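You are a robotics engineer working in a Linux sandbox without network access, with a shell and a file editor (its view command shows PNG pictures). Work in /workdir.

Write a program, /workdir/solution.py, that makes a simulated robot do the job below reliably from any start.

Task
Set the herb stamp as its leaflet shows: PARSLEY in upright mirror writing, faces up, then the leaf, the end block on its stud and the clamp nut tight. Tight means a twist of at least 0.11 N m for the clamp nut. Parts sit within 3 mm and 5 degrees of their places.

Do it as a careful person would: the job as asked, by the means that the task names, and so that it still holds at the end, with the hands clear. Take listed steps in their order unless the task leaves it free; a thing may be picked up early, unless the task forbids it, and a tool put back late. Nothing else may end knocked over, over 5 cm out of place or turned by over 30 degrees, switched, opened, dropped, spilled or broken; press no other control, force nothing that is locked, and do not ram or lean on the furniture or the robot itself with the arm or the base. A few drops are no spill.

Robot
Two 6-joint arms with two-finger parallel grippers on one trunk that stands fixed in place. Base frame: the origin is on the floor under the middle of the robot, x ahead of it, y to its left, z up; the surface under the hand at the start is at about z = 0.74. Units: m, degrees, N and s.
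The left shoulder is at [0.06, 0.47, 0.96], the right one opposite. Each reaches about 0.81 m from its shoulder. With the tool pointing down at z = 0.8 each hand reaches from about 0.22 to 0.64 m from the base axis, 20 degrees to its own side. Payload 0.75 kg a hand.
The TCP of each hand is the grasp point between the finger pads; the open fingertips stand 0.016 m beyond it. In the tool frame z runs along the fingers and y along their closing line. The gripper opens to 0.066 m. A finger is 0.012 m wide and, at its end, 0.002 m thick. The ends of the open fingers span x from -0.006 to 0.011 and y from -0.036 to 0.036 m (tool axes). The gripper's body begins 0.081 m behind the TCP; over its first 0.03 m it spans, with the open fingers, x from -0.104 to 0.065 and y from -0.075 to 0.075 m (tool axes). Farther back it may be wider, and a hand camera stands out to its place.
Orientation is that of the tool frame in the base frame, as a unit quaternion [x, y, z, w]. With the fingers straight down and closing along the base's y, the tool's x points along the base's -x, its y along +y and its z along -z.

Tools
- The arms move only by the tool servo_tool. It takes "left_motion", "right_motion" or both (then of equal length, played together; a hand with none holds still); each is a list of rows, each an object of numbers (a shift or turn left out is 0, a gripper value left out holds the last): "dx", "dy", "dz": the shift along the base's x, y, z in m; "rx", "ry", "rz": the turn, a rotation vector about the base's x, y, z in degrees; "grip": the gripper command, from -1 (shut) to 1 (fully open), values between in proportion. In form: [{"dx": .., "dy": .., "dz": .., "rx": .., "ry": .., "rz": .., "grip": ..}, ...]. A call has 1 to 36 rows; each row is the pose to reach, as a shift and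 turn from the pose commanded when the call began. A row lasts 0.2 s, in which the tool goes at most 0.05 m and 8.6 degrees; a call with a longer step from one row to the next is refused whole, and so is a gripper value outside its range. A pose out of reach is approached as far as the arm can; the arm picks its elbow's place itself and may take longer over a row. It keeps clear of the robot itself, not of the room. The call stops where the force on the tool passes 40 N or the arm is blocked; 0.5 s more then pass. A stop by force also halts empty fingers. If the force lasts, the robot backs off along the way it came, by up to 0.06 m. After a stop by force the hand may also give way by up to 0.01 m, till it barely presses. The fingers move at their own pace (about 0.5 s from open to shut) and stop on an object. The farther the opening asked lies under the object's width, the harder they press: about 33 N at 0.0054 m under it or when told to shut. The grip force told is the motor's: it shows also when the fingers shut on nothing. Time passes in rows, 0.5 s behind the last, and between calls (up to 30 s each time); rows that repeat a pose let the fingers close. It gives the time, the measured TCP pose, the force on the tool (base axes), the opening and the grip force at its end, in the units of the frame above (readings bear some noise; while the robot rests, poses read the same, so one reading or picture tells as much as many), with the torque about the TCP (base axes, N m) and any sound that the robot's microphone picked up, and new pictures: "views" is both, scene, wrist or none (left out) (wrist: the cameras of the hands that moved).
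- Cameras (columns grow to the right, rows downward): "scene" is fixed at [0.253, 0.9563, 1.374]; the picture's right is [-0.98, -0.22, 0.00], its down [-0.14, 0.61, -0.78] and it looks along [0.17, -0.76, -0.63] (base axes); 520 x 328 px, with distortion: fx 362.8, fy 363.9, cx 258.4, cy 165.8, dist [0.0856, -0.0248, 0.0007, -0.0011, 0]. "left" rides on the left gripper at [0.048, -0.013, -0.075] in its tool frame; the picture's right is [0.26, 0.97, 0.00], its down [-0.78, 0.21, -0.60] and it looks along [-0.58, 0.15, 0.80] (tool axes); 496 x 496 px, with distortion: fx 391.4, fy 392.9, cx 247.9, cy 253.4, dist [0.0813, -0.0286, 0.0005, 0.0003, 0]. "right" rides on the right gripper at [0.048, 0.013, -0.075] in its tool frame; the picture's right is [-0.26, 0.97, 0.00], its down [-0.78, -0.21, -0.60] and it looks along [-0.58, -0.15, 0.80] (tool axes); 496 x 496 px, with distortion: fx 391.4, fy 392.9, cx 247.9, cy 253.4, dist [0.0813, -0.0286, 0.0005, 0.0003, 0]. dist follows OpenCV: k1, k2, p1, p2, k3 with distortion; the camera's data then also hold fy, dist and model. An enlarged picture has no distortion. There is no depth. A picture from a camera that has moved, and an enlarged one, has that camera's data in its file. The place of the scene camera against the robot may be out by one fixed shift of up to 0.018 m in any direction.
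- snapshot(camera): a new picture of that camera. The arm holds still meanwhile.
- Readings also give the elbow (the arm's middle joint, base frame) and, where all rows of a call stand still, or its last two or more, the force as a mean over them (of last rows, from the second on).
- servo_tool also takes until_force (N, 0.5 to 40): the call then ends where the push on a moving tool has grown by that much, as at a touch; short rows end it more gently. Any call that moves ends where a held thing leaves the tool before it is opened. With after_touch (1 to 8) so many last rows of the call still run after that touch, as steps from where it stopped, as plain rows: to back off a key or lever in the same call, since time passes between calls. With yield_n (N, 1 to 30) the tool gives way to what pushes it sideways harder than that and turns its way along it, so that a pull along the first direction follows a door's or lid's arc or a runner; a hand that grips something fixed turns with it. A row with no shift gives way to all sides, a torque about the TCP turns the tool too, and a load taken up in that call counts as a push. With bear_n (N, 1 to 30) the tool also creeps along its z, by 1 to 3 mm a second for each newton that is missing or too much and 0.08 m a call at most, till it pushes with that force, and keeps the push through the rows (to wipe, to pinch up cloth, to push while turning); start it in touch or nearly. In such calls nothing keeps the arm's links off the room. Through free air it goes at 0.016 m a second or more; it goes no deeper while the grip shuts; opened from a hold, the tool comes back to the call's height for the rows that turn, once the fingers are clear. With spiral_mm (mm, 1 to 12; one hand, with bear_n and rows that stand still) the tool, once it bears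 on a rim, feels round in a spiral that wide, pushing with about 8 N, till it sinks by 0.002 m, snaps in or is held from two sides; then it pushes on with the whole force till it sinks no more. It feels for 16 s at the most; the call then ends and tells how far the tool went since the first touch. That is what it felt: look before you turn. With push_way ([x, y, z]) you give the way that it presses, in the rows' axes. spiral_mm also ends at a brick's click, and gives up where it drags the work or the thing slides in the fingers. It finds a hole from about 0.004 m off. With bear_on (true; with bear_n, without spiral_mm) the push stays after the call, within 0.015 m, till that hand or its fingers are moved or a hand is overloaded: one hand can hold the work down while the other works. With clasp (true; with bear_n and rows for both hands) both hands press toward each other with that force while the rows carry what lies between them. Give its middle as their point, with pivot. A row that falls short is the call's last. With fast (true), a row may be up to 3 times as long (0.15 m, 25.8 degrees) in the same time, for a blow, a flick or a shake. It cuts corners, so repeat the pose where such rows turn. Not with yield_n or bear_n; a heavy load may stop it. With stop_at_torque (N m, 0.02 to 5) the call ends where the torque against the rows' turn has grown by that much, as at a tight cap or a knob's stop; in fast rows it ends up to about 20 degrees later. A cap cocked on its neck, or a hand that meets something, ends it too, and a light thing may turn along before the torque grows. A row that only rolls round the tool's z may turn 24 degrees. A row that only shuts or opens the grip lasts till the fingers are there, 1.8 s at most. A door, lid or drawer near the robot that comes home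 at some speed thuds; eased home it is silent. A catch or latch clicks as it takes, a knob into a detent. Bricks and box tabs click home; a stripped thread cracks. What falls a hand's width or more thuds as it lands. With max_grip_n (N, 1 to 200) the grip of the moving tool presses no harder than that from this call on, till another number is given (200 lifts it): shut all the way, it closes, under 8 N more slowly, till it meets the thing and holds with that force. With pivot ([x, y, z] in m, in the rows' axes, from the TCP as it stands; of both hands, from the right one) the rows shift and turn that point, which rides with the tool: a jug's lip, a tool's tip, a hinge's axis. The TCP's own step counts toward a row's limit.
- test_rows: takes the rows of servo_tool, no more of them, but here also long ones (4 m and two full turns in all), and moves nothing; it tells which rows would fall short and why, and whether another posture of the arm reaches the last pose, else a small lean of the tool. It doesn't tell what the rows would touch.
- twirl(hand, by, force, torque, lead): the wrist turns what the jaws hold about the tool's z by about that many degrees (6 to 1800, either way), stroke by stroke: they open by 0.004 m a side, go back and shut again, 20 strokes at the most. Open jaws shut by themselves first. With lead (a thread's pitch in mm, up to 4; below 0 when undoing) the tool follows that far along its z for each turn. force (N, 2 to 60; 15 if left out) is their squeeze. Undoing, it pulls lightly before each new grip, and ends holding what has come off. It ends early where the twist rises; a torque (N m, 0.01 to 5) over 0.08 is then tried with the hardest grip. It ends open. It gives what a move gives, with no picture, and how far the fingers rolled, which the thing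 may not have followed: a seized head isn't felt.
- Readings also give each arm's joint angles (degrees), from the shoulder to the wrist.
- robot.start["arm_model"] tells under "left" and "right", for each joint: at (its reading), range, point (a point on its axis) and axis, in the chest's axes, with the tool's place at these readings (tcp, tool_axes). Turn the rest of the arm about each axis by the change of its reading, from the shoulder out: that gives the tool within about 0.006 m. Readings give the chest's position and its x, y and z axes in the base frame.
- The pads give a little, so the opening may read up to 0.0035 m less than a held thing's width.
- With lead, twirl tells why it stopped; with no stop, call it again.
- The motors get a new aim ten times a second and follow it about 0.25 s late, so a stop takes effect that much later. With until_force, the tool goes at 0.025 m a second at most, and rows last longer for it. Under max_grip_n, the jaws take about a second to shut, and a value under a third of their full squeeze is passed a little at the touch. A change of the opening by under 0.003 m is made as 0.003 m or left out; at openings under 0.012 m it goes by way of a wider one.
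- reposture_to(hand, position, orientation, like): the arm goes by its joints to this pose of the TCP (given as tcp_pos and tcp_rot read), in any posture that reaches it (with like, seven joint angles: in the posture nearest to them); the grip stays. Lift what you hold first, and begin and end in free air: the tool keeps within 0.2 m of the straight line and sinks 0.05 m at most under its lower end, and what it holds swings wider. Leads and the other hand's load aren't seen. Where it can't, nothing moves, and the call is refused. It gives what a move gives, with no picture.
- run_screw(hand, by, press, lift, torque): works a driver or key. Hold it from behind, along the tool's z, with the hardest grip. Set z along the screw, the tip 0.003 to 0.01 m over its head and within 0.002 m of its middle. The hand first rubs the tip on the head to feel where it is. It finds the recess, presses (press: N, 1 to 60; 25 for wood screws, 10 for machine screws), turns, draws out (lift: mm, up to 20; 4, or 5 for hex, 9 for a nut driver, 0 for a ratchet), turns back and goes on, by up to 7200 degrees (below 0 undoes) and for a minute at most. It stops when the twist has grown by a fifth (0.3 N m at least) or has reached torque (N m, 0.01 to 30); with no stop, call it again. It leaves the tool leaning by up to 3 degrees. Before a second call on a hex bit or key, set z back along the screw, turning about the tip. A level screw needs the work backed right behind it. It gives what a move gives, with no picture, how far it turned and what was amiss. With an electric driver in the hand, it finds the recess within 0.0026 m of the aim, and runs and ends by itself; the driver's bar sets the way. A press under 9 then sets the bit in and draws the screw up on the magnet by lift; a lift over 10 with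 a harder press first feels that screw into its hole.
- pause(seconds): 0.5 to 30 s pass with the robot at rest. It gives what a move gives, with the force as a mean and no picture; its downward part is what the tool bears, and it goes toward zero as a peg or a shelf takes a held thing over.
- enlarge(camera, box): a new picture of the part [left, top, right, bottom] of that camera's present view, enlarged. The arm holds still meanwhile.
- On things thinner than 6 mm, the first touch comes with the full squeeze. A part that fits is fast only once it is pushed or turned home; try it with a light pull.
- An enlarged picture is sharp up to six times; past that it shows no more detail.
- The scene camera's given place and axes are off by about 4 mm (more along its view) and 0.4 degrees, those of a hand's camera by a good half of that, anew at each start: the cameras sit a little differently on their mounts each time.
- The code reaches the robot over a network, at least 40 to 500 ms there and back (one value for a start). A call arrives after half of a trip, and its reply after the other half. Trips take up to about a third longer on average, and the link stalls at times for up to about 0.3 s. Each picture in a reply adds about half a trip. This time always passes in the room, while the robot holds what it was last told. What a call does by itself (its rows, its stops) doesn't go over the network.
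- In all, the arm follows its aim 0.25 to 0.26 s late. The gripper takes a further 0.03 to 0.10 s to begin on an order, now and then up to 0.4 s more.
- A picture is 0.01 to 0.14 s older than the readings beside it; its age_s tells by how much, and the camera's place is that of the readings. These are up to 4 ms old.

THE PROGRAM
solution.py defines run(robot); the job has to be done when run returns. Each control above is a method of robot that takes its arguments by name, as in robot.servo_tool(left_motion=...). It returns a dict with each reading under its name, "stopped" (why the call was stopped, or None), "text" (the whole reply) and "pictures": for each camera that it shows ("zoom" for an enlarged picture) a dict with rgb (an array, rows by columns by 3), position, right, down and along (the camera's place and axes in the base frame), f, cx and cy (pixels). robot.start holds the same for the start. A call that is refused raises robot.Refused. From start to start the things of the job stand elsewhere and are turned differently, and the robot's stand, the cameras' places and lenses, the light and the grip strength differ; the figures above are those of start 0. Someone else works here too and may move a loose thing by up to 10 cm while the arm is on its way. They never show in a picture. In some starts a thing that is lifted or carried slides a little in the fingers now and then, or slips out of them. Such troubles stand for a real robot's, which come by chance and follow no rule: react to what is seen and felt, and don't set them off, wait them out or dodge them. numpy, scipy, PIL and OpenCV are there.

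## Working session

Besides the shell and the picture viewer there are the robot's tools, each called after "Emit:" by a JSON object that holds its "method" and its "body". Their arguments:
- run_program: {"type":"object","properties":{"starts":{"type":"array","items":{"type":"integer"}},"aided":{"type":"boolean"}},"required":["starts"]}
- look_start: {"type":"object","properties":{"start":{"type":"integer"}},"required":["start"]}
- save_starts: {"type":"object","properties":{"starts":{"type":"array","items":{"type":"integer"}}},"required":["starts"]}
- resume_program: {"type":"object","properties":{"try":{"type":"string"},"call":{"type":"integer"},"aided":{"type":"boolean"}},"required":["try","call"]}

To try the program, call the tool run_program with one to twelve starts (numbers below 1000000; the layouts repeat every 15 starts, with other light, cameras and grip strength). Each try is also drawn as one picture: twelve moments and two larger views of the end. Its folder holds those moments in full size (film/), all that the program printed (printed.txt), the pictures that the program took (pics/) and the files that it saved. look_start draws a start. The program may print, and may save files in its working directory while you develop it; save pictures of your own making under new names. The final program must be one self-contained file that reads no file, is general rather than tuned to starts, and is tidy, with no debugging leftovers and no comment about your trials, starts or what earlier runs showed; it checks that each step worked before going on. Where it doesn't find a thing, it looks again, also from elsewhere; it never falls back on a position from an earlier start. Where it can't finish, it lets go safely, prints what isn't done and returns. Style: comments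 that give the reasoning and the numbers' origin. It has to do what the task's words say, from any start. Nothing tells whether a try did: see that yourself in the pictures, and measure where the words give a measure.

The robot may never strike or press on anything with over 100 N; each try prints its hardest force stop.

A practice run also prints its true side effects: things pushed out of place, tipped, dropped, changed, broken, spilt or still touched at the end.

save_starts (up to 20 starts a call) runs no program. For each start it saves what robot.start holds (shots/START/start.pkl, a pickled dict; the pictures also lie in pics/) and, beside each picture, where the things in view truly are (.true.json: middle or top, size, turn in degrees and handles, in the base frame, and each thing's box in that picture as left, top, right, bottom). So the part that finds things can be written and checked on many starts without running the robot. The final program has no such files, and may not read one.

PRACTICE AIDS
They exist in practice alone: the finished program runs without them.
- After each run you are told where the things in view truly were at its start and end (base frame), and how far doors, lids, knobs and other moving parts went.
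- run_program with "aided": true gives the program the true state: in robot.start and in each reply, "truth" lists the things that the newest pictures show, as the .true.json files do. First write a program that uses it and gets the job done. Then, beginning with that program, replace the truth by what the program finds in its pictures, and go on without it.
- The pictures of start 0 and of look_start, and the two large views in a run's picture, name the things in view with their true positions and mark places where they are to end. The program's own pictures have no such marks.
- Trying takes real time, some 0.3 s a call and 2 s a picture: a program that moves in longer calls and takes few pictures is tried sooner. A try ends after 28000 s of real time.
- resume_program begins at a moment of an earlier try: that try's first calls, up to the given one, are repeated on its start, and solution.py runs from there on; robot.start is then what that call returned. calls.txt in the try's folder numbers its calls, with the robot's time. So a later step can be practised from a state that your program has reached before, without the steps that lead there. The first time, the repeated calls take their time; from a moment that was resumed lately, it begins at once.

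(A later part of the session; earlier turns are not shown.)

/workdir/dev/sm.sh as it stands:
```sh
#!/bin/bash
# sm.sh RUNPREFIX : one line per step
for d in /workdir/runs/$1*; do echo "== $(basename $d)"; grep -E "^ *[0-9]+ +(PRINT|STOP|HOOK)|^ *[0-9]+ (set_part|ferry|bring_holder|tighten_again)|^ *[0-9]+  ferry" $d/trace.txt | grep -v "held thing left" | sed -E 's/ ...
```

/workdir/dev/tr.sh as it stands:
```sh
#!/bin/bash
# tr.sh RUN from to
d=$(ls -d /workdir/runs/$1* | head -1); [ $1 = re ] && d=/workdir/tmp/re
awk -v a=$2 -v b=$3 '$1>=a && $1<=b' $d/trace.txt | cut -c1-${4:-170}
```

Emit:
{"method": "run_program", "body": {"starts": [304,305,306,307,308,309,310,311,312,313,314,315], "aided": true}}

```text
start 304: the program ran to its end; ended at 1124 s after 464 calls; force stops 0; side effects: none; picture: runs/060_start304/film.png
truly, at the start (base frame, m): stamp holder middle [0.421, -0.127, 0.758], turned 54.0 degrees; letter e block middle [0.48, 0.019, 0.755], turned -106.0 degrees; letter s block middle [0.54, -0.02, 0.755], turned 97.0 degrees; letter a block middle [0.403, 0.25, 0.755], turned 26.0 degrees; letter p block middle [0.382, 0.14, 0.755], turned 60.0 degrees; leaf block middle [0.585, -0.03, 0.755], turned -172.0 degrees; letter y block middle [0.443, 0.31, 0.755], turned -89.0 degrees; letter r block middle [0.741, 0.21, 0.755], turned 173.0 degrees; letter l block middle [0.595, -0.114, 0.755], turned 108.0 degrees; end block middle [0.551, -0.184, 0.748], turned 88.0 degrees; clamp nut middle [0.461, -0.301, 0.746], turned -90.0 degrees; letter f block middle [0.487, 0.213, 0.763], turned -90.0 degrees; letter t block middle [0.539, 0.129, 0.763], turned -90.0 degrees; letter board middle [0.539, 0.15, 0.746], turned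 -90.0 degrees; letter v block middle [0.591, 0.087, 0.763], turned -90.0 degrees; letter b block middle [0.591, 0.171, 0.763], turned -90.0 degrees
truly, at the end (base frame, m): stamp holder middle [0.389, -0.179, 0.758], turned 52.0 degrees; letter e block middle [0.389, -0.18, 0.763], turned 52.0 degrees; letter s block middle [0.41, -0.153, 0.763], turned 52.0 degrees; letter a block middle [0.431, -0.126, 0.763], turned 52.0 degrees; letter p block middle [0.441, -0.112, 0.763], turned 52.0 degrees; leaf block middle [0.368, -0.207, 0.763], turned 52.0 degrees; letter y block middle [0.378, -0.193, 0.763], turned 52.0 degrees; letter r block middle [0.42, -0.139, 0.763], turned 52.0 degrees; letter l block middle [0.4, -0.166, 0.763], turned 52.0 degrees; end block middle [0.346, -0.236, 0.756], turned 52.0 degrees; clamp nut middle [0.339, -0.245, 0.77], turned -50.0 degrees; bridge bar middle [0.439, -0.555, 0.746], turned -87.0 degrees; ribbon die middle [0.449, -0.71, 0.747], turned -90.0 degrees; thumb nut middle [0.444, -0.42, 0.747], turned -90.0 degrees; clover die middle [0.459, -0.79, 0.747], turned -90.0 degrees; piston middle [0.541, -0.755, 0.753], turned -90.0 degrees
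The stamp is set, and the clamp nut took a twist of 0.23 N m.
calls 465 sim 1124 real 797 cpu 102

start 305: the program ran to its end; ended at 1288 s after 510 calls; force stops 0; side effects: none; picture: runs/060_start305/film.png
truly, at the start (base frame, m): stamp holder middle [0.545, -0.002, 0.758], turned -95.0 degrees; letter e block middle [0.343, 0.355, 0.755], turned -5.0 degrees; letter s block middle [0.333, 0.13, 0.755], turned -160.0 degrees; letter a block middle [0.681, 0.263, 0.755], turned -127.0 degrees; letter p block middle [0.518, 0.226, 0.755], turned -151.0 degrees; leaf block middle [0.447, 0.036, 0.755], turned 129.0 degrees; letter y block middle [0.347, 0.178, 0.755], turned 163.0 degrees; letter r block middle [0.417, 0.351, 0.755], turned 3.0 degrees; letter l block middle [0.581, 0.153, 0.748], turned 35.0 degrees; end block middle [0.395, 0.293, 0.748], turned -36.0 degrees; clamp nut middle [0.487, -0.136, 0.746], turned -166.0 degrees; letter t block middle [0.539, 0.329, 0.763], turned -90.0 degrees; letter v block middle [0.591, 0.287, 0.763], turned -90.0 degrees; letter board middle [0.539, 0.35, 0.746], turned -90.0 degrees; thumb nut middle [0.444, -0.22, 0.747], turned -90.0 degrees; letter f block middle [0.487, 0.413, 0.763], turned -90.0 degrees
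truly, at the end (base frame, m): stamp holder middle [0.416, 0.132, 0.758], turned -108.0 degrees; letter e block middle [0.416, 0.133, 0.763], turned -108.0 degrees; letter s block middle [0.406, 0.1, 0.763], turned -108.0 degrees; letter a block middle [0.395, 0.068, 0.763], turned -108.0 degrees; letter p block middle [0.39, 0.052, 0.763], turned -108.0 degrees; leaf block middle [0.427, 0.165, 0.763], turned -108.0 degrees; letter y block middle [0.421, 0.149, 0.763], turned -108.0 degrees; letter r block middle [0.401, 0.084, 0.763], turned -108.0 degrees; letter l block middle [0.411, 0.116, 0.763], turned -108.0 degrees; end block middle [0.437, 0.199, 0.756], turned -109.0 degrees; clamp nut middle [0.441, 0.211, 0.77], turned 73.0 degrees; clover die middle [0.459, -0.59, 0.747], turned -90.0 degrees; ribbon die middle [0.449, -0.51, 0.747], turned -90.0 degrees; square die middle [0.464, -0.67, 0.747], turned -90.0 degrees; piston middle [0.541, -0.555, 0.753], turned -90.0 degrees; letter f block middle [0.487, 0.413, 0.763], turned -90.0 degrees
The stamp is set, and the clamp nut took a twist of 0.25 N m.
calls 511 sim 1288 real 1113 cpu 260

start 306: the program ran to its end; ended at 1144 s after 438 calls; force stops 0; side effects: none; picture: runs/060_start306/film.png
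truly, at the start (base frame, m): stamp holder middle [0.358, -0.041, 0.758], turned 176.0 degrees; letter e block middle [0.651, 0.271, 0.755], turned -145.0 degrees; letter s block middle [0.495, 0.067, 0.755], turned 135.0 degrees; letter a block middle [0.348, 0.146, 0.755], turned 154.0 degrees; letter p block middle [0.442, 0.151, 0.755], turned 99.0 degrees; leaf block middle [0.486, 0.461, 0.755], turned 50.0 degrees; letter y block middle [0.299, 0.232, 0.755], turned 22.0 degrees; letter r block middle [0.402, 0.059, 0.755], turned -55.0 degrees; letter l block middle [0.343, 0.079, 0.755], turned -132.0 degrees; end block middle [0.536, -0.023, 0.748], turned 13.0 degrees; clamp nut middle [0.559, 0.047, 0.746], turned -42.0 degrees; letter f block middle [0.487, 0.363, 0.763], turned -90.0 degrees; letter t block middle [0.539, 0.279, 0.763], turned -90.0 degrees; letter board middle [0.539, 0.3, 0.746], turned -90.0 degrees; letter v block middle [0.591, 0.237, 0.763], turned -90.0 degrees; thumb nut middle [0.444, -0.27, 0.747], turned -90.0 degrees
truly, at the end (base frame, m): stamp holder middle [0.371, 0.041, 0.758], turned -148.0 degrees; letter e block middle [0.371, 0.041, 0.763], turned -148.0 degrees; letter s block middle [0.343, 0.023, 0.763], turned -148.0 degrees; letter a block middle [0.314, 0.005, 0.763], turned -148.0 degrees; letter p block middle [0.299, -0.004, 0.763], turned -148.0 degrees; leaf block middle [0.401, 0.06, 0.763], turned -148.0 degrees; letter y block middle [0.386, 0.05, 0.763], turned -148.0 degrees; letter r block middle [0.328, 0.014, 0.763], turned -148.0 degrees; letter l block middle [0.357, 0.032, 0.763], turned -148.0 degrees; end block middle [0.431, 0.079, 0.756], turned -148.0 degrees; clamp nut middle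 [0.441, 0.085, 0.77], turned 141.0 degrees; ribbon die middle [0.449, -0.56, 0.747], turned -90.0 degrees; clover die middle [0.459, -0.64, 0.747], turned -90.0 degrees; square die middle [0.464, -0.72, 0.747], turned -90.0 degrees; bridge bar middle [0.439, -0.405, 0.746], turned -87.0 degrees; piston middle [0.541, -0.605, 0.753], turned -90.0 degrees
Not done, as the nut is on, but the L is not in its place. Still to be set: L, E, Y, leaf, end block, clamp nut
calls 439 sim 1144 real 792 cpu 95

start 307: the program ran to its end; ended at 1076 s after 437 calls; force stops 0; side effects: none; picture: runs/060_start307/film.png
truly, at the start (base frame, m): stamp holder middle [0.564, -0.29, 0.758], turned 82.0 degrees; letter e block middle [0.331, -0.143, 0.755], turned 56.0 degrees; letter s block middle [0.471, 0.164, 0.751], turned 70.0 degrees; letter a block middle [0.523, -0.143, 0.755], turned -93.0 degrees; letter p block middle [0.579, -0.133, 0.755], turned 1.0 degrees; leaf block middle [0.651, 0.208, 0.755], turned 134.0 degrees; letter y block middle [0.38, -0.125, 0.755], turned -43.0 degrees; letter r block middle [0.473, -0.216, 0.755], turned -145.0 degrees; letter l block middle [0.449, -0.077, 0.755], turned -6.0 degrees; end block middle [0.429, -0.374, 0.748], turned 29.0 degrees; clamp nut middle [0.436, -0.308, 0.746], turned 119.0 degrees; letter f block middle [0.487, 0.113, 0.763], turned -90.0 degrees; letter t block middle [0.539, 0.029, 0.763], turned -90.0 degrees; letter board middle [0.539, 0.05, 0.746], turned -90.0 degrees; letter v block middle [0.591, -0.013, 0.763], turned -90.0 degrees; letter b block middle [0.591, 0.071, 0.763], turned -90.0 degrees
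truly, at the end (base frame, m): stamp holder middle [0.531, -0.288, 0.758], turned 92.0 degrees; letter e block middle [0.531, -0.289, 0.763], turned 92.0 degrees; letter s block middle [0.53, -0.255, 0.763], turned 92.0 degrees; letter a block middle [0.529, -0.221, 0.763], turned 92.0 degrees; letter p block middle [0.528, -0.204, 0.763], turned 92.0 degrees; leaf block middle [0.532, -0.324, 0.763], turned 92.0 degrees; letter y block middle [0.531, -0.306, 0.763], turned 92.0 degrees; letter r block middle [0.529, -0.238, 0.763], turned 92.0 degrees; letter l block middle [0.531, -0.272, 0.763], turned 92.0 degrees; end block middle [0.533, -0.359, 0.756], turned 92.0 degrees; clamp nut middle [0.534, -0.371, 0.77], turned -139.0 degrees; bridge bar middle [0.439, -0.655, 0.746], turned -87.0 degrees; thumb nut middle [0.444, -0.52, 0.747], turned -90.0 degrees; thumb nut middle [0.514, -0.51, 0.747], turned -90.0 degrees; press screw middle [0.619, -0.51, 0.776], turned -90.0 degrees; clover die middle [0.459, -0.89, 0.747], turned -90.0 degrees
The stamp is set, and the clamp nut took a twist of 0.17 N m.
calls 438 sim 1076 real 877 cpu 144

start 308: the program ran to its end; ended at 889 s after 373 calls; force stops 0; side effects: none; picture: runs/060_start308/film.png
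truly, at the start (base frame, m): stamp holder middle [0.327, -0.01, 0.758], turned 83.0 degrees; letter e block middle [0.47, 0.503, 0.755], turned 5.0 degrees; letter s block middle [0.47, 0.116, 0.755], turned -27.0 degrees; letter a block middle [0.531, 0.476, 0.755], turned -34.0 degrees; letter p block middle [0.56, 0.181, 0.755], turned -139.0 degrees; leaf block middle [0.712, 0.416, 0.755], turned 39.0 degrees; letter y block middle [0.506, 0.198, 0.755], turned 45.0 degrees; letter r block middle [0.309, 0.264, 0.755], turned -154.0 degrees; letter l block middle [0.38, 0.167, 0.755], turned 44.0 degrees; end block middle [0.495, -0.077, 0.748], turned -115.0 degrees; clamp nut middle [0.437, 0.023, 0.746], turned -15.0 degrees; letter t block middle [0.539, 0.329, 0.763], turned -90.0 degrees; letter f block middle [0.487, 0.413, 0.763], turned -90.0 degrees; letter board middle [0.539, 0.35, 0.746], turned -90.0 degrees; letter v block middle [0.591, 0.287, 0.763], turned -90.0 degrees; letter b block middle [0.591, 0.371, 0.763], turned -90.0 degrees
truly, at the end (base frame, m): stamp holder middle [0.325, 0.118, 0.758], turned 94.0 degrees; letter e block middle [0.325, 0.117, 0.763], turned 94.0 degrees; letter s block middle [0.323, 0.151, 0.763], turned 94.0 degrees; letter a block middle [0.32, 0.185, 0.763], turned 94.0 degrees; letter p block middle [0.319, 0.202, 0.763], turned 94.0 degrees; leaf block middle [0.327, 0.083, 0.763], turned 94.0 degrees; letter y block middle [0.326, 0.1, 0.763], turned 94.0 degrees; letter r block middle [0.321, 0.168, 0.763], turned 94.0 degrees; letter l block middle [0.324, 0.134, 0.763], turned 94.0 degrees; end block middle [0.33, 0.047, 0.756], turned 94.0 degrees; clamp nut middle [0.33, 0.035, 0.77],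 turned -72.0 degrees; clover die middle [0.459, -0.59, 0.747], turned -90.0 degrees; square die middle [0.464, -0.67, 0.747], turned -90.0 degrees; piston middle [0.541, -0.555, 0.753], turned -90.0 degrees; letter f block middle [0.487, 0.413, 0.763], turned -90.0 degrees; clay slug middle [0.629, -0.615, 0.767], turned -90.0 degrees
The stamp is set, and the clamp nut took a twist of 0.27 N m.
calls 374 sim 889 real 708 cpu 86

start 309: the program ran to its end; ended at 1500 s after 579 calls; force stops 0; side effects: none; picture: runs/060_start309/film.png
truly, at the start (base frame, m): stamp holder middle [0.379, -0.039, 0.758], turned 149.0 degrees; letter e block middle [0.616, 0.005, 0.755], turned -88.0 degrees; letter s block middle [0.541, 0.328, 0.755], turned 13.0 degrees; letter a block middle [0.656, 0.106, 0.755], turned 19.0 degrees; letter p block middle [0.686, 0.226, 0.755], turned -81.0 degrees; leaf block middle [0.532, -0.178, 0.755], turned 130.0 degrees; letter y block middle [0.682, 0.294, 0.755], turned -134.0 degrees; letter r block middle [0.349, 0.059, 0.755], turned -47.0 degrees; letter l block middle [0.297, 0.11, 0.755], turned -109.0 degrees; end block middle [0.538, -0.073, 0.748], turned -168.0 degrees; clamp nut middle [0.499, -0.289, 0.746], turned 117.0 degrees; letter f block middle [0.487, 0.213, 0.763], turned -90.0 degrees; letter t block middle [0.539, 0.129, 0.763], turned -90.0 degrees; letter board middle [0.539, 0.15, 0.746], turned -90.0 degrees; letter b block middle [0.591, 0.171, 0.763], turned -90.0 degrees; letter v block middle [0.591, 0.087, 0.763], turned -90.0 degrees
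truly, at the end (base frame, m): stamp holder middle [0.378, -0.042, 0.758], turned 148.0 degrees; letter e block middle [0.379, -0.042, 0.763], turned 147.0 degrees; letter s block middle [0.35, -0.024, 0.763], turned 147.0 degrees; letter a block middle [0.321, -0.005, 0.763], turned 148.0 degrees; letter p block middle [0.307, 0.004, 0.763], turned 148.0 degrees; leaf block middle [0.407, -0.06, 0.763], turned 147.0 degrees; letter y block middle [0.393, -0.051, 0.763], turned 147.0 degrees; letter r block middle [0.336, -0.014, 0.763], turned 147.0 degrees; letter l block middle [0.364, -0.033, 0.763], turned 147.0 degrees; end block middle [0.438, -0.079, 0.756], turned 147.0 degrees; clamp nut middle [0.448, -0.086, 0.77], turned -108.0 degrees; bridge bar middle [0.439, -0.555, 0.746], turned -87.0 degrees; ribbon die middle [0.449, -0.71, 0.747], turned -90.0 degrees; thumb nut middle [0.444, -0.42, 0.747], turned -90.0 degrees; clover die middle [0.459, -0.79, 0.747], turned -90.0 degrees; piston middle [0.541, -0.755, 0.753], turned -90.0 degrees
The stamp is set, and the clamp nut took a twist of 0.24 N m.
calls 580 sim 1499 real 924 cpu 135

start 310: the program ran to its end; ended at 1375 s after 499 calls; force stops 0; side effects: none; picture: runs/060_start310/film.png
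truly, at the start (base frame, m): stamp holder middle [0.488, -0.074, 0.758], turned -111.0 degrees; letter e block middle [0.583, 0.059, 0.755], turned -146.0 degrees; letter s block middle [0.684, 0.329, 0.755], turned 134.0 degrees; letter a block middle [0.455, 0.059, 0.755], turned -130.0 degrees; letter p block middle [0.51, 0.098, 0.755], turned 87.0 degrees; leaf block middle [0.62, 0.437, 0.755], turned 81.0 degrees; letter y block middle [0.344, 0.015, 0.755], turned -140.0 degrees; letter r block middle [0.657, 0.24, 0.755], turned -44.0 degrees; letter l block middle [0.656, 0.188, 0.751], turned -85.0 degrees; end block middle [0.348, 0.27, 0.748], turned -163.0 degrees; clamp nut middle [0.396, 0.079, 0.746], turned -176.0 degrees; letter f block middle [0.487, 0.313, 0.763], turned -90.0 degrees; letter t block middle [0.539, 0.229, 0.763], turned -90.0 degrees; letter board middle [0.539, 0.25, 0.746], turned -90.0 degrees; letter v block middle [0.591, 0.187, 0.763], turned -90.0 degrees; letter b block middle [0.591, 0.271, 0.763], turned -90.0 degrees
truly, at the end (base frame, m): stamp holder middle [0.345, 0.051, 0.758], turned -110.0 degrees; letter e block middle [0.345, 0.051, 0.763], turned -110.0 degrees; letter s block middle [0.334, 0.019, 0.763], turned -110.0 degrees; letter a block middle [0.323, -0.013, 0.763], turned -110.0 degrees; letter p block middle [0.317, -0.029, 0.763], turned -110.0 degrees; leaf block middle [0.357, 0.083, 0.763], turned -110.0 degrees; letter y block middle [0.351, 0.067, 0.763], turned -110.0 degrees; letter r block middle [0.328, 0.003, 0.763], turned -110.0 degrees; letter l block middle [0.34, 0.035, 0.763], turned -110.0 degrees; end block middle [0.369, 0.118, 0.756], turned -111.0 degrees; clamp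 nut middle [0.373, 0.129, 0.77], turned 62.0 degrees; ribbon die middle [0.449, -0.61, 0.747], turned -90.0 degrees; clover die middle [0.459, -0.69, 0.747], turned -90.0 degrees; square die middle [0.464, -0.77, 0.747], turned -90.0 degrees; piston middle [0.541, -0.655, 0.753], turned -90.0 degrees; extruder barrel middle [0.629, -0.62, 0.78], turned -90.0 degrees
The stamp is set, and the clamp nut took a twist of 0.24 N m.
calls 500 sim 1374 real 989 cpu 171

start 311: the program ran to its end; ended at 1067 s after 446 calls; force stops 0; side effects: none; picture: runs/060_start311/film.png
truly, at the start (base frame, m): stamp holder middle [0.517, 0.083, 0.758], turned 9.0 degrees; letter e block middle [0.465, 0.446, 0.755], turned 178.0 degrees; letter s block middle [0.367, 0.085, 0.755], turned -170.0 degrees; letter a block middle [0.768, 0.329, 0.755], turned -155.0 degrees; letter p block middle [0.37, 0.192, 0.755], turned -2.0 degrees; leaf block middle [0.405, 0.243, 0.755], turned 146.0 degrees; letter y block middle [0.638, 0.162, 0.755], turned 153.0 degrees; letter r block middle [0.685, 0.176, 0.755], turned 121.0 degrees; letter l block middle [0.452, 0.328, 0.755], turned 66.0 degrees; end block middle [0.432, -0.015, 0.748], turned 52.0 degrees; clamp nut middle [0.608, -0.041, 0.746], turned -44.0 degrees; letter f block middle [0.537, 0.363, 0.763], turned -90.0 degrees; letter t block middle [0.589, 0.279, 0.763], turned -90.0 degrees; letter board middle [0.589, 0.3, 0.746], turned -90.0 degrees; letter b block middle [0.641, 0.321, 0.763], turned -90.0 degrees; letter v block middle [0.641, 0.237, 0.763], turned -90.0 degrees
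truly, at the end (base frame, m): stamp holder middle [0.459, 0.107, 0.758], turned 43.0 degrees; letter e block middle [0.459, 0.106, 0.763], turned 43.0 degrees; letter s block middle [0.484, 0.13, 0.763], turned 43.0 degrees; letter a block middle [0.509, 0.153, 0.763], turned 43.0 degrees; letter p block middle [0.521, 0.165, 0.763], turned 43.0 degrees; leaf block middle [0.434, 0.083, 0.763], turned 43.0 degrees; letter y block middle [0.447, 0.095, 0.763], turned 43.0 degrees; letter r block middle [0.496, 0.141, 0.763], turned 43.0 degrees; letter l block middle [0.471, 0.118, 0.763], turned 43.0 degrees; end block middle [0.408, 0.059, 0.756], turned 43.0 degrees; clamp nut middle [0.399, 0.05, 0.77], turned 43.0 degrees; ribbon die middle [0.499, -0.56, 0.747], turned -90.0 degrees; clover die middle [0.509, -0.64, 0.747], turned -90.0 degrees; square die middle [0.514, -0.72, 0.747], turned -90.0 degrees; bridge bar middle [0.489, -0.405, 0.746], turned -87.0 degrees; piston middle [0.591, -0.605, 0.753], turned -90.0 degrees
The stamp is set, and the clamp nut took a twist of 0.23 N m.
calls 447 sim 1067 real 780 cpu 96

start 312: the program ran to its end; ended at 1348 s after 531 calls; force stops 0; side effects: none; picture: runs/060_start312/film.png
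truly, at the start (base frame, m): stamp holder middle [0.545, -0.031, 0.758], turned -92.0 degrees; letter e block middle [0.662, 0.234, 0.755], turned 157.0 degrees; letter s block middle [0.454, 0.025, 0.755], turned 63.0 degrees; letter a block middle [0.455, -0.022, 0.755], turned -20.0 degrees; letter p block middle [0.341, 0.15, 0.755], turned -166.0 degrees; leaf block middle [0.323, 0.034, 0.755], turned 169.0 degrees; letter y block middle [0.606, 0.086, 0.755], turned 65.0 degrees; letter r block middle [0.509, 0.433, 0.755], turned -37.0 degrees; letter l block middle [0.546, 0.135, 0.755], turned -133.0 degrees; end block middle [0.325, -0.056, 0.748], turned 37.0 degrees; clamp nut middle [0.485, 0.109, 0.746], turned -81.0 degrees; letter f block middle [0.487, 0.313, 0.763], turned -90.0 degrees; letter t block middle [0.539, 0.229, 0.763], turned -90.0 degrees; letter board middle [0.539, 0.25, 0.746], turned -90.0 degrees; letter v block middle [0.591, 0.187, 0.763], turned -90.0 degrees; letter b block middle [0.591, 0.271, 0.763], turned -90.0 degrees
truly, at the end (base frame, m): stamp holder middle [0.429, -0.191, 0.758], turned -103.0 degrees; letter e block middle [0.43, -0.191, 0.763], turned -103.0 degrees; letter s block middle [0.422, -0.224, 0.763], turned -103.0 degrees; letter a block middle [0.414, -0.257, 0.763], turned -103.0 degrees; letter p block middle [0.411, -0.274, 0.763], turned -103.0 degrees; leaf block middle [0.438, -0.158, 0.763], turned -103.0 degrees; letter y block middle [0.434, -0.174, 0.763], turned -103.0 degrees; letter r block middle [0.418, -0.241, 0.763], turned -103.0 degrees; letter l block middle [0.426, -0.207, 0.763], turned -103.0 degrees; end block middle [0.445, -0.122, 0.756], turned -104.0 degrees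; clamp nut middle [0.448, -0.111, 0.77], turned 162.0 degrees; ribbon die middle [0.449, -0.61, 0.747], turned -90.0 degrees; clover die middle [0.459, -0.69, 0.747], turned -90.0 degrees; bridge bar middle [0.439, -0.455, 0.746], turned -87.0 degrees; square die middle [0.464, -0.77, 0.747], turned -90.0 degrees; piston middle [0.541, -0.655, 0.753], turned -90.0 degrees
The stamp is set, and the clamp nut took a twist of 0.26 N m.
calls 532 sim 1347 real 847 cpu 110

start 313: the program ran to its end; ended at 1042 s after 440 calls; force stops 0; side effects: none; picture: runs/060_start313/film.png
truly, at the start (base frame, m): stamp holder middle [0.496, -0.102, 0.758], turned -26.0 degrees; letter e block middle [0.784, 0.43, 0.755], turned -92.0 degrees; letter s block middle [0.553, 0.041, 0.755], turned -45.0 degrees; letter a block middle [0.784, 0.366, 0.755], turned 99.0 degrees; letter p block middle [0.65, 0.107, 0.755], turned 170.0 degrees; leaf block middle [0.461, 0.216, 0.755], turned 66.0 degrees; letter y block middle [0.509, 0.238, 0.755], turned -39.0 degrees; letter r block middle [0.656, 0.429, 0.755], turned -40.0 degrees; letter l block middle [0.453, 0.282, 0.755], turned 162.0 degrees; end block middle [0.604, 0.162, 0.748], turned 34.0 degrees; clamp nut middle [0.492, 0.109, 0.746], turned -133.0 degrees; letter f block middle [0.587, 0.363, 0.763], turned -90.0 degrees; letter t block middle [0.639, 0.279, 0.763], turned -90.0 degrees; letter board middle [0.639, 0.3, 0.746], turned -90.0 degrees; thumb nut middle [0.544, -0.27, 0.747], turned -90.0 degrees; letter b block middle [0.691, 0.321, 0.763], turned -90.0 degrees
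truly, at the end (base frame, m): stamp holder middle [0.362, 0.035, 0.758], turned 33.0 degrees; letter e block middle [0.362, 0.035, 0.763], turned 32.0 degrees; letter s block middle [0.391, 0.053, 0.763], turned 32.0 degrees; letter a block middle [0.419, 0.071, 0.763], turned 32.0 degrees; letter p block middle [0.433, 0.08, 0.763], turned 33.0 degrees; leaf block middle [0.333, 0.016, 0.763], turned 32.0 degrees; letter y block middle [0.348, 0.025, 0.763], turned 32.0 degrees; letter r block middle [0.405, 0.062, 0.763], turned 32.0 degrees; letter l block middle [0.376, 0.044, 0.763], turned 32.0 degrees; end block middle [0.303, -0.004, 0.756], turned 32.0 degrees; clamp nut middle [0.292, -0.01, 0.77], turned 123.0 degrees; ribbon die middle [0.549, -0.56, 0.747], turned -90.0 degrees; clover die middle [0.559, -0.64, 0.747], turned -90.0 degrees; square die middle [0.564, -0.72, 0.747], turned -90.0 degrees; bridge bar middle [0.539, -0.405, 0.746], turned -87.0 degrees; piston middle [0.641, -0.605, 0.753], turned -90.0 degrees
The stamp is set, and the clamp nut took a twist of 0.27 N m.
calls 441 sim 1042 real 767 cpu 92

start 314: the program ran to its end; ended at 1098 s after 457 calls; force stops 0; side effects: none; picture: runs/060_start314/film.png
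truly, at the start (base frame, m): stamp holder middle [0.385, 0.156, 0.758], turned 12.0 degrees; letter e block middle [0.388, 0.281, 0.755], turned -21.0 degrees; letter s block middle [0.356, 0.364, 0.755], turned -32.0 degrees; letter a block middle [0.67, 0.465, 0.755], turned 136.0 degrees; letter p block middle [0.632, 0.219, 0.755], turned 3.0 degrees; leaf block middle [0.402, 0.0, 0.755], turned -46.0 degrees; letter y block middle [0.598, 0.116, 0.755], turned -146.0 degrees; letter r block middle [0.295, 0.294, 0.755], turned -87.0 degrees; letter l block middle [0.558, 0.041, 0.755], turned 83.0 degrees; end block middle [0.464, 0.036, 0.748], turned 72.0 degrees; clamp nut middle [0.437, -0.075, 0.746], turned 36.0 degrees; letter t block middle [0.539, 0.329, 0.763], turned -90.0 degrees; letter f block middle [0.487, 0.413, 0.763], turned -90.0 degrees; letter board middle [0.539, 0.35, 0.746], turned -90.0 degrees; letter v block middle [0.591, 0.287, 0.763], turned -90.0 degrees; letter b block middle [0.591, 0.371, 0.763], turned -90.0 degrees
truly, at the end (base frame, m): stamp holder middle [0.389, 0.16, 0.758], turned 8.0 degrees; letter e block middle [0.389, 0.16, 0.763], turned 8.0 degrees; letter s block middle [0.422, 0.165, 0.763], turned 8.0 degrees; letter a block middle [0.456, 0.17, 0.763], turned 8.0 degrees; letter p block middle [0.473, 0.172, 0.763], turned 8.0 degrees; leaf block middle [0.355, 0.156, 0.763], turned 8.0 degrees; letter y block middle [0.372, 0.158, 0.763], turned 8.0 degrees; letter r block middle [0.439, 0.168, 0.763], turned 8.0 degrees; letter l block middle [0.405, 0.163, 0.763], turned 8.0 degrees; end block middle [0.319, 0.15, 0.756], turned 7.0 degrees; clamp nut middle [0.307, 0.149, 0.77], turned 40.0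 degrees; clover die middle [0.459, -0.59, 0.747], turned -90.0 degrees; ribbon die middle [0.449, -0.51, 0.747], turned -90.0 degrees; square die middle [0.464, -0.67, 0.747], turned -90.0 degrees; letter f block middle [0.487, 0.413, 0.763], turned -90.0 degrees; piston middle [0.541, -0.555, 0.753], turned -90.0 degrees
The stamp is set, and the clamp nut took a twist of 0.24 N m.
calls 458 sim 1098 real 780 cpu 95

start 315: the program ran to its end; ended at 1056 s after 426 calls; force stops 0; side effects: none; picture: runs/060_start315/film.png
truly, at the start (base frame, m): stamp holder middle [0.312, 0.169, 0.758], turned -68.0 degrees; letter e block middle [0.596, 0.322, 0.755], turned 114.0 degrees; letter s block middle [0.563, 0.14, 0.755], turned 133.0 degrees; letter a block middle [0.551, 0.321, 0.755], turned -51.0 degrees; letter p block middle [0.635, 0.216, 0.762], turned -150.0 degrees; leaf block middle [0.503, 0.617, 0.755], turned -22.0 degrees; letter y block middle [0.432, 0.089, 0.755], turned 146.0 degrees; letter r block middle [0.489, 0.276, 0.755], turned 113.0 degrees; letter l block middle [0.538, 0.21, 0.755], turned -138.0 degrees; end block middle [0.481, 0.178, 0.748], turned 108.0 degrees; clamp nut middle [0.496, -0.024, 0.746], turned -22.0 degrees; thumb nut middle [0.444, -0.12, 0.747], turned -90.0 degrees; letter t block middle [0.539, 0.429, 0.763], turned -90.0 degrees; thumb nut middle [0.514, -0.11, 0.747], turned -90.0 degrees; letter v block middle [0.591, 0.387, 0.763], turned -90.0 degrees; letter f block middle [0.487, 0.513, 0.763], turned -90.0 degrees
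truly, at the end (base frame, m): stamp holder middle [0.317, 0.163, 0.758], turned -67.0 degrees; letter e block middle [0.316, 0.163, 0.763], turned -67.0 degrees; letter s block middle [0.329, 0.132, 0.763], turned -67.0 degrees; letter a block middle [0.342, 0.101, 0.763], turned -67.0 degrees; letter p block middle [0.349, 0.085, 0.763], turned -67.0 degrees; leaf block middle [0.303, 0.195, 0.763], turned -67.0 degrees; letter y block middle [0.309, 0.179, 0.763], turned -67.0 degrees; letter r block middle [0.336, 0.116, 0.763], turned -67.0 degrees; letter l block middle [0.323, 0.148, 0.763], turned -67.0 degrees; end block middle [0.289, 0.229, 0.756], turned -68.0 degrees; clamp nut middle [0.285, 0.239, 0.77], turned -97.0 degrees; square die middle [0.464, -0.57, 0.747], turned -90.0 degrees; letter f block middle [0.487, 0.513, 0.763], turned -90.0 degrees; clover die middle [0.459, -0.49, 0.747], turned -90.0 degrees; ribbon die middle [0.449, -0.41, 0.747], turned -90.0 degrees; letter t block middle [0.539, 0.429, 0.763], turned -90.0 degrees
The stamp is set, and the clamp nut took a twist of 0.24 N m.
calls 427 sim 1055 real 765 cpu 85
```

```bash
cd /workdir; kill $(cat tmp/free.pid); awk '{print $4}' tmp/free.log | sort -n | tail -1; bash dev/sm.sh 060 | sed 's/[0-9]* ferry [A-Za-z ]*;//g; s/[0-9]* + [A-Za-z ]*;//g; s/STOP stopped in row [0-9]* ([a-z]* hand): the torque grew[a-z ]*/T/g; s/The stamp is set.*//' | grep -v '^$' | paste - - | cut -c1-400; bash dev/tr.sh 060_start306 405 440 170 | grep -v "   grip\|roll" | tail -75
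```

```text
3280
== 060_start304	 44 bring_holder;449 T;461 
== 060_start305	 55 bring_holder;83 bring_holder;143 ? A;174 ? A;256 ? L;385 ? clamp nut;478 T;491 tighten_again;507 
== 060_start306	 42 bring_holder;417 T;432 !L is not in its place;434 Not done, as the nut is on, but the L is not in its pla;438 calls 439 sim 1144 real 792 cpu 95;
== 060_start307	 51 bring_holder;174 ? S;339 ? clamp nut;424 T;434 
== 060_start308	 44 bring_holder;360 T;370 
== 060_start309	 52 !P is not where it was;52 ? P;265 !a pose is out of reach;274 !E is not where it was;274 ? E;305 !E is not where it was;305 ? E;347 ? E;561 T;575 
== 060_start310	 58 bring_holder;247 ? L;274 ? L;483 T;496 
== 060_start311	 41 bring_holder;58 !P lies otherwise than it seemed to;433 T;443 
== 060_start312	 42 bring_holder;178 !S is not where it was;178 ? S;501 T;512 tighten_again;528 
== 060_start313	 42 bring_holder;428 T;437 
== 060_start314	 197 !E is not where it was;197 ? E;309 ? clamp nut;425 T;438 tighten_again;454 
== 060_start315	 197 !E stays on the rim;225 !E stays on the rim;412 T;423 
 428   track holder sup 0.84 seen 0.37 d [-8.8 1.7 0.5|-0.0 0.4 2.1] -> [376.3 44.6 741.4|-0.0 0.4 -147.8]
 428   seen holder [376.2  44.6 749.4] y-147.8 true [371  41 758] y-148 t0
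 428   track P sup 0.88 seen 0.66 d [6.4 0.1 -0.0|0.0 0.3 -0.3] -> [299.4 -3.9 749.4|0.0 0.3 -148.1]
 428   sits P False
 428   track A sup 0.78 seen 0.40 d [6.7 0.1 0.1|0.0 0.1 -0.6] -> [313.5 5.0 749.5|0.0 0.1 -148.4]
 428   sits A False
 428   track R sup 0.86 seen 0.42 d [6.8 0.1 0.1|0.0 0.1 -0.7] -> [327.7 14.0 749.4|0.0 0.1 -148.6]
 428   sits R False
 428   track S sup 0.88 seen 0.42 d [6.9 0.1 0.0|-0.1 0.1 0.3] -> [342.1 22.9 749.4|-0.1 0.1 -147.5]
 428   sits S False
 428   track L sup 0.87 seen 0.35 d [7.0 0.1 0.1|0.0 0.1 -0.1] -> [356.3 32.0 749.4|0.0 0.1 -147.9]
 428   sits L False
 428   track E sup 0.60 seen 0.56 d [2.7 0.2 -0.1|-0.0 0.0 0.8] -> [374.5 43.3 749.3|-0.0 0.0 -147.1]
 428   sits E False
 428   track Y sup 0.45 seen 0.51 d [4.0 0.1 -0.1|-0.0 0.0 -0.4] -> [387.7 51.7 749.3|-0.0 0.0 -148.2]
 428   sits Y False
 428   track leaf sup 0.38 seen 0.71 d [0.6 -0.4 -0.0|-0.2 0.0 -0.7] -> [404.7 63.0 749.3|-0.2 0.0 -148.5]
 428   sits leaf False
 428   track clamp nut sup 0.22 seen 0.54 d [-0.7 2.0 5.6|-0.4 -0.1 0.0] -> [448.1 87.5 771.0|-0.4 -0.1 -147.8]
 428   sits clamp nut False
 429   move l [460.8 97.8 846.4|y-147.8 l0.0] off [-0.1 -0.8  0.8] F [ 0.4 -0.3 -0.8] w65.5
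 430   track holder sup 0.93 seen 0.43 d [2.7 0.0 -0.4|0.0 0.5 0.0] -> [373.9 43.1 741.0|0.0 0.5 -147.8]
 430   seen holder [373.8  43.1 749. ] y-147.8 true [371  41 758] y-148 t0
 430   track P sup 0.88 seen 0.54 d [3.7 0.1 -0.0|0.0 0.2 -0.1] -> [299.3 -4.0 749.0|0.0 0.2 -147.8]
 430   sits P True
 430   track A sup 0.90 seen 0.37 d [4.1 0.1 0.0|-0.0 0.1 0.1] -> [313.3 4.9 749.0|-0.0 0.1 -147.7]
 430   sits A True
 430   track R sup 0.87 seen 0.38 d [4.3 0.1 0.1|0.1 0.1 -1.1] -> [327.5 13.8 749.0|0.1 0.1 -148.8]
 430   sits R True
 430   track S sup 0.87 seen 0.51 d [4.5 0.2 -0.0|-0.1 0.2 0.3] -> [341.8 22.7 749.0|-0.1 0.2 -147.5]
 430   sits S True
 430   track L sup 0.91 seen 0.42 d [4.6 0.1 0.0|-0.0 0.1 0.2] -> [356.0 31.8 749.0|-0.0 0.1 -147.6]
 430   sits L False
 430   track E sup 0.90 seen 0.51 d [4.6 0.2 0.0|-0.0 0.1 0.1] -> [370.5 40.7 749.0|-0.0 0.1 -147.7]
 430   sits E False
 430   track Y sup 0.90 seen 0.47 d [4.6 0.1 0.0|0.0 0.0 -0.5] -> [384.9 49.9 749.0|0.0 0.0 -148.3]
 430   sits Y False
 430   track leaf sup 0.78 seen 0.63 d [3.8 -0.5 -0.1|-0.2 0.0 -0.0] -> [399.6 59.9 748.9|-0.2 0.0 -147.8]
 430   sits leaf True
 430   track clamp nut sup 0.42 seen 1.00 d [1.8 -0.2 6.0|0.0 0.8 0.0] -> [442.5 86.5 771.0|0.0 0.8 -147.8]
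 430   sits clamp nut False
 431   move l [356.9 32.4 846.0|y-147.8 l0.0] off [ 0.5 -0.2 -0.4] F [ 1.2 -3.8 -0.4] w65.5
 432   track holder sup 1.00 seen 0.22 d [0.0 0.2 0.1|0.0 0.2 -0.1] -> [374.0 42.9 741.1|0.0 0.2 -147.9]
 432   seen holder [373.9  42.9 749.1] y-147.9 true [371  41 758] y-148 t0
 432   track L sup 0.79 seen 0.53 d [4.6 0.2 -0.1|0.1 0.1 -0.3] -> [356.1 31.5 749.0|0.1 0.1 -148.2]
 432   sits L False
 432   track E sup 0.89 seen 0.67 d [4.7 0.1 -0.1|-0.3 -0.1 -0.0] -> [370.5 40.6 749.0|-0.3 -0.1 -147.9]
 432   sits E False
 432   track Y sup 0.91 seen 0.42 d [4.6 0.2 -0.0|0.0 -0.1 -0.1] -> [385.0 49.5 749.1|0.0 -0.1 -147.9]
 432   sits Y False
 432   track clamp nut sup 0.00 seen 0.00 d [0.0 0.0 0.0|0.0 0.0 0.0] -> [444.2 87.1 765.1|0.0 0.0 -147.9]
 432   sits clamp nut False
 432  track L sup 0.93 seen 0.46 d [4.5 -0.1 0.2|0.2 -0.1 -0.0] -> [356.1 31.8 749.3|0.2 -0.1 -147.9]
 432  track E sup 0.91 seen 0.70 d [4.9 0.1 -0.8|0.2 0.4 -0.2] -> [370.3 40.5 748.3|0.2 0.4 -148.0]
 432  track Y sup 0.89 seen 0.61 d [5.0 -0.1 -0.8|-0.2 0.0 -0.3] -> [384.4 49.6 748.3|-0.2 0.0 -148.2]
 432  track clamp nut sup 0.80 seen 0.79 d [5.4 -0.5 -1.2|-0.9 -0.5 0.0] -> [439.4 84.6 763.9|-0.9 -0.5 -147.8]
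 432 PRINT Trouble: the L is not in its place
 432 recover
 432 inspect
 433   move l [420.5 72.2 846.1|y-147.9 l0.0] off [ 0.4 -0.1 -0.7] F [-0.9  1.6  0.4] w65.5
 434   track holder sup 0.99 seen 0.35 d [-0.0 -0.2 -0.0|-0.0 0.4 0.1] -> [373.8 43.1 741.0|-0.0 0.4 -147.8]
 434   seen holder [373.8  43.  749. ] y-147.8 true [371  41 758] y-148 t0
 434   track P sup 0.92 seen 0.54 d [3.9 0.2 -0.1|0.0 0.3 -0.1] -> [299.1 -4.2 749.0|0.0 0.3 -147.9]
 434   sits P True
 434   track A sup 0.83 seen 0.47 d [4.2 0.1 -0.0|0.0 0.1 -0.4] -> [313.2 4.7 749.0|0.0 0.1 -148.2]
 434   sits A True
 434   track R sup 0.91 seen 0.45 d [4.4 0.1 -0.0|0.0 0.1 -0.7] -> [327.4 13.7 749.0|0.0 0.1 -148.5]
 434   sits R True
 434   track S sup 0.90 seen 0.33 d [4.3 0.2 -0.0|-0.1 0.1 -0.1] -> [341.8 22.7 749.0|-0.1 0.1 -147.9]
 434   sits S True
 434 PRINT Not done, as the nut is on, but the L is not in its place. Still to be set: L, E, Y, leaf, end block, clamp nut
 434 withdraw
 434  recover
 437   move l [260.0 600.0 980.0|y-0.0 l0.0] off [-0.  -1.1  1.2] F [-0.4 -0.2  0.1] w65.5
 438 PRINT calls 439 sim 1144 real 792 cpu 95
```

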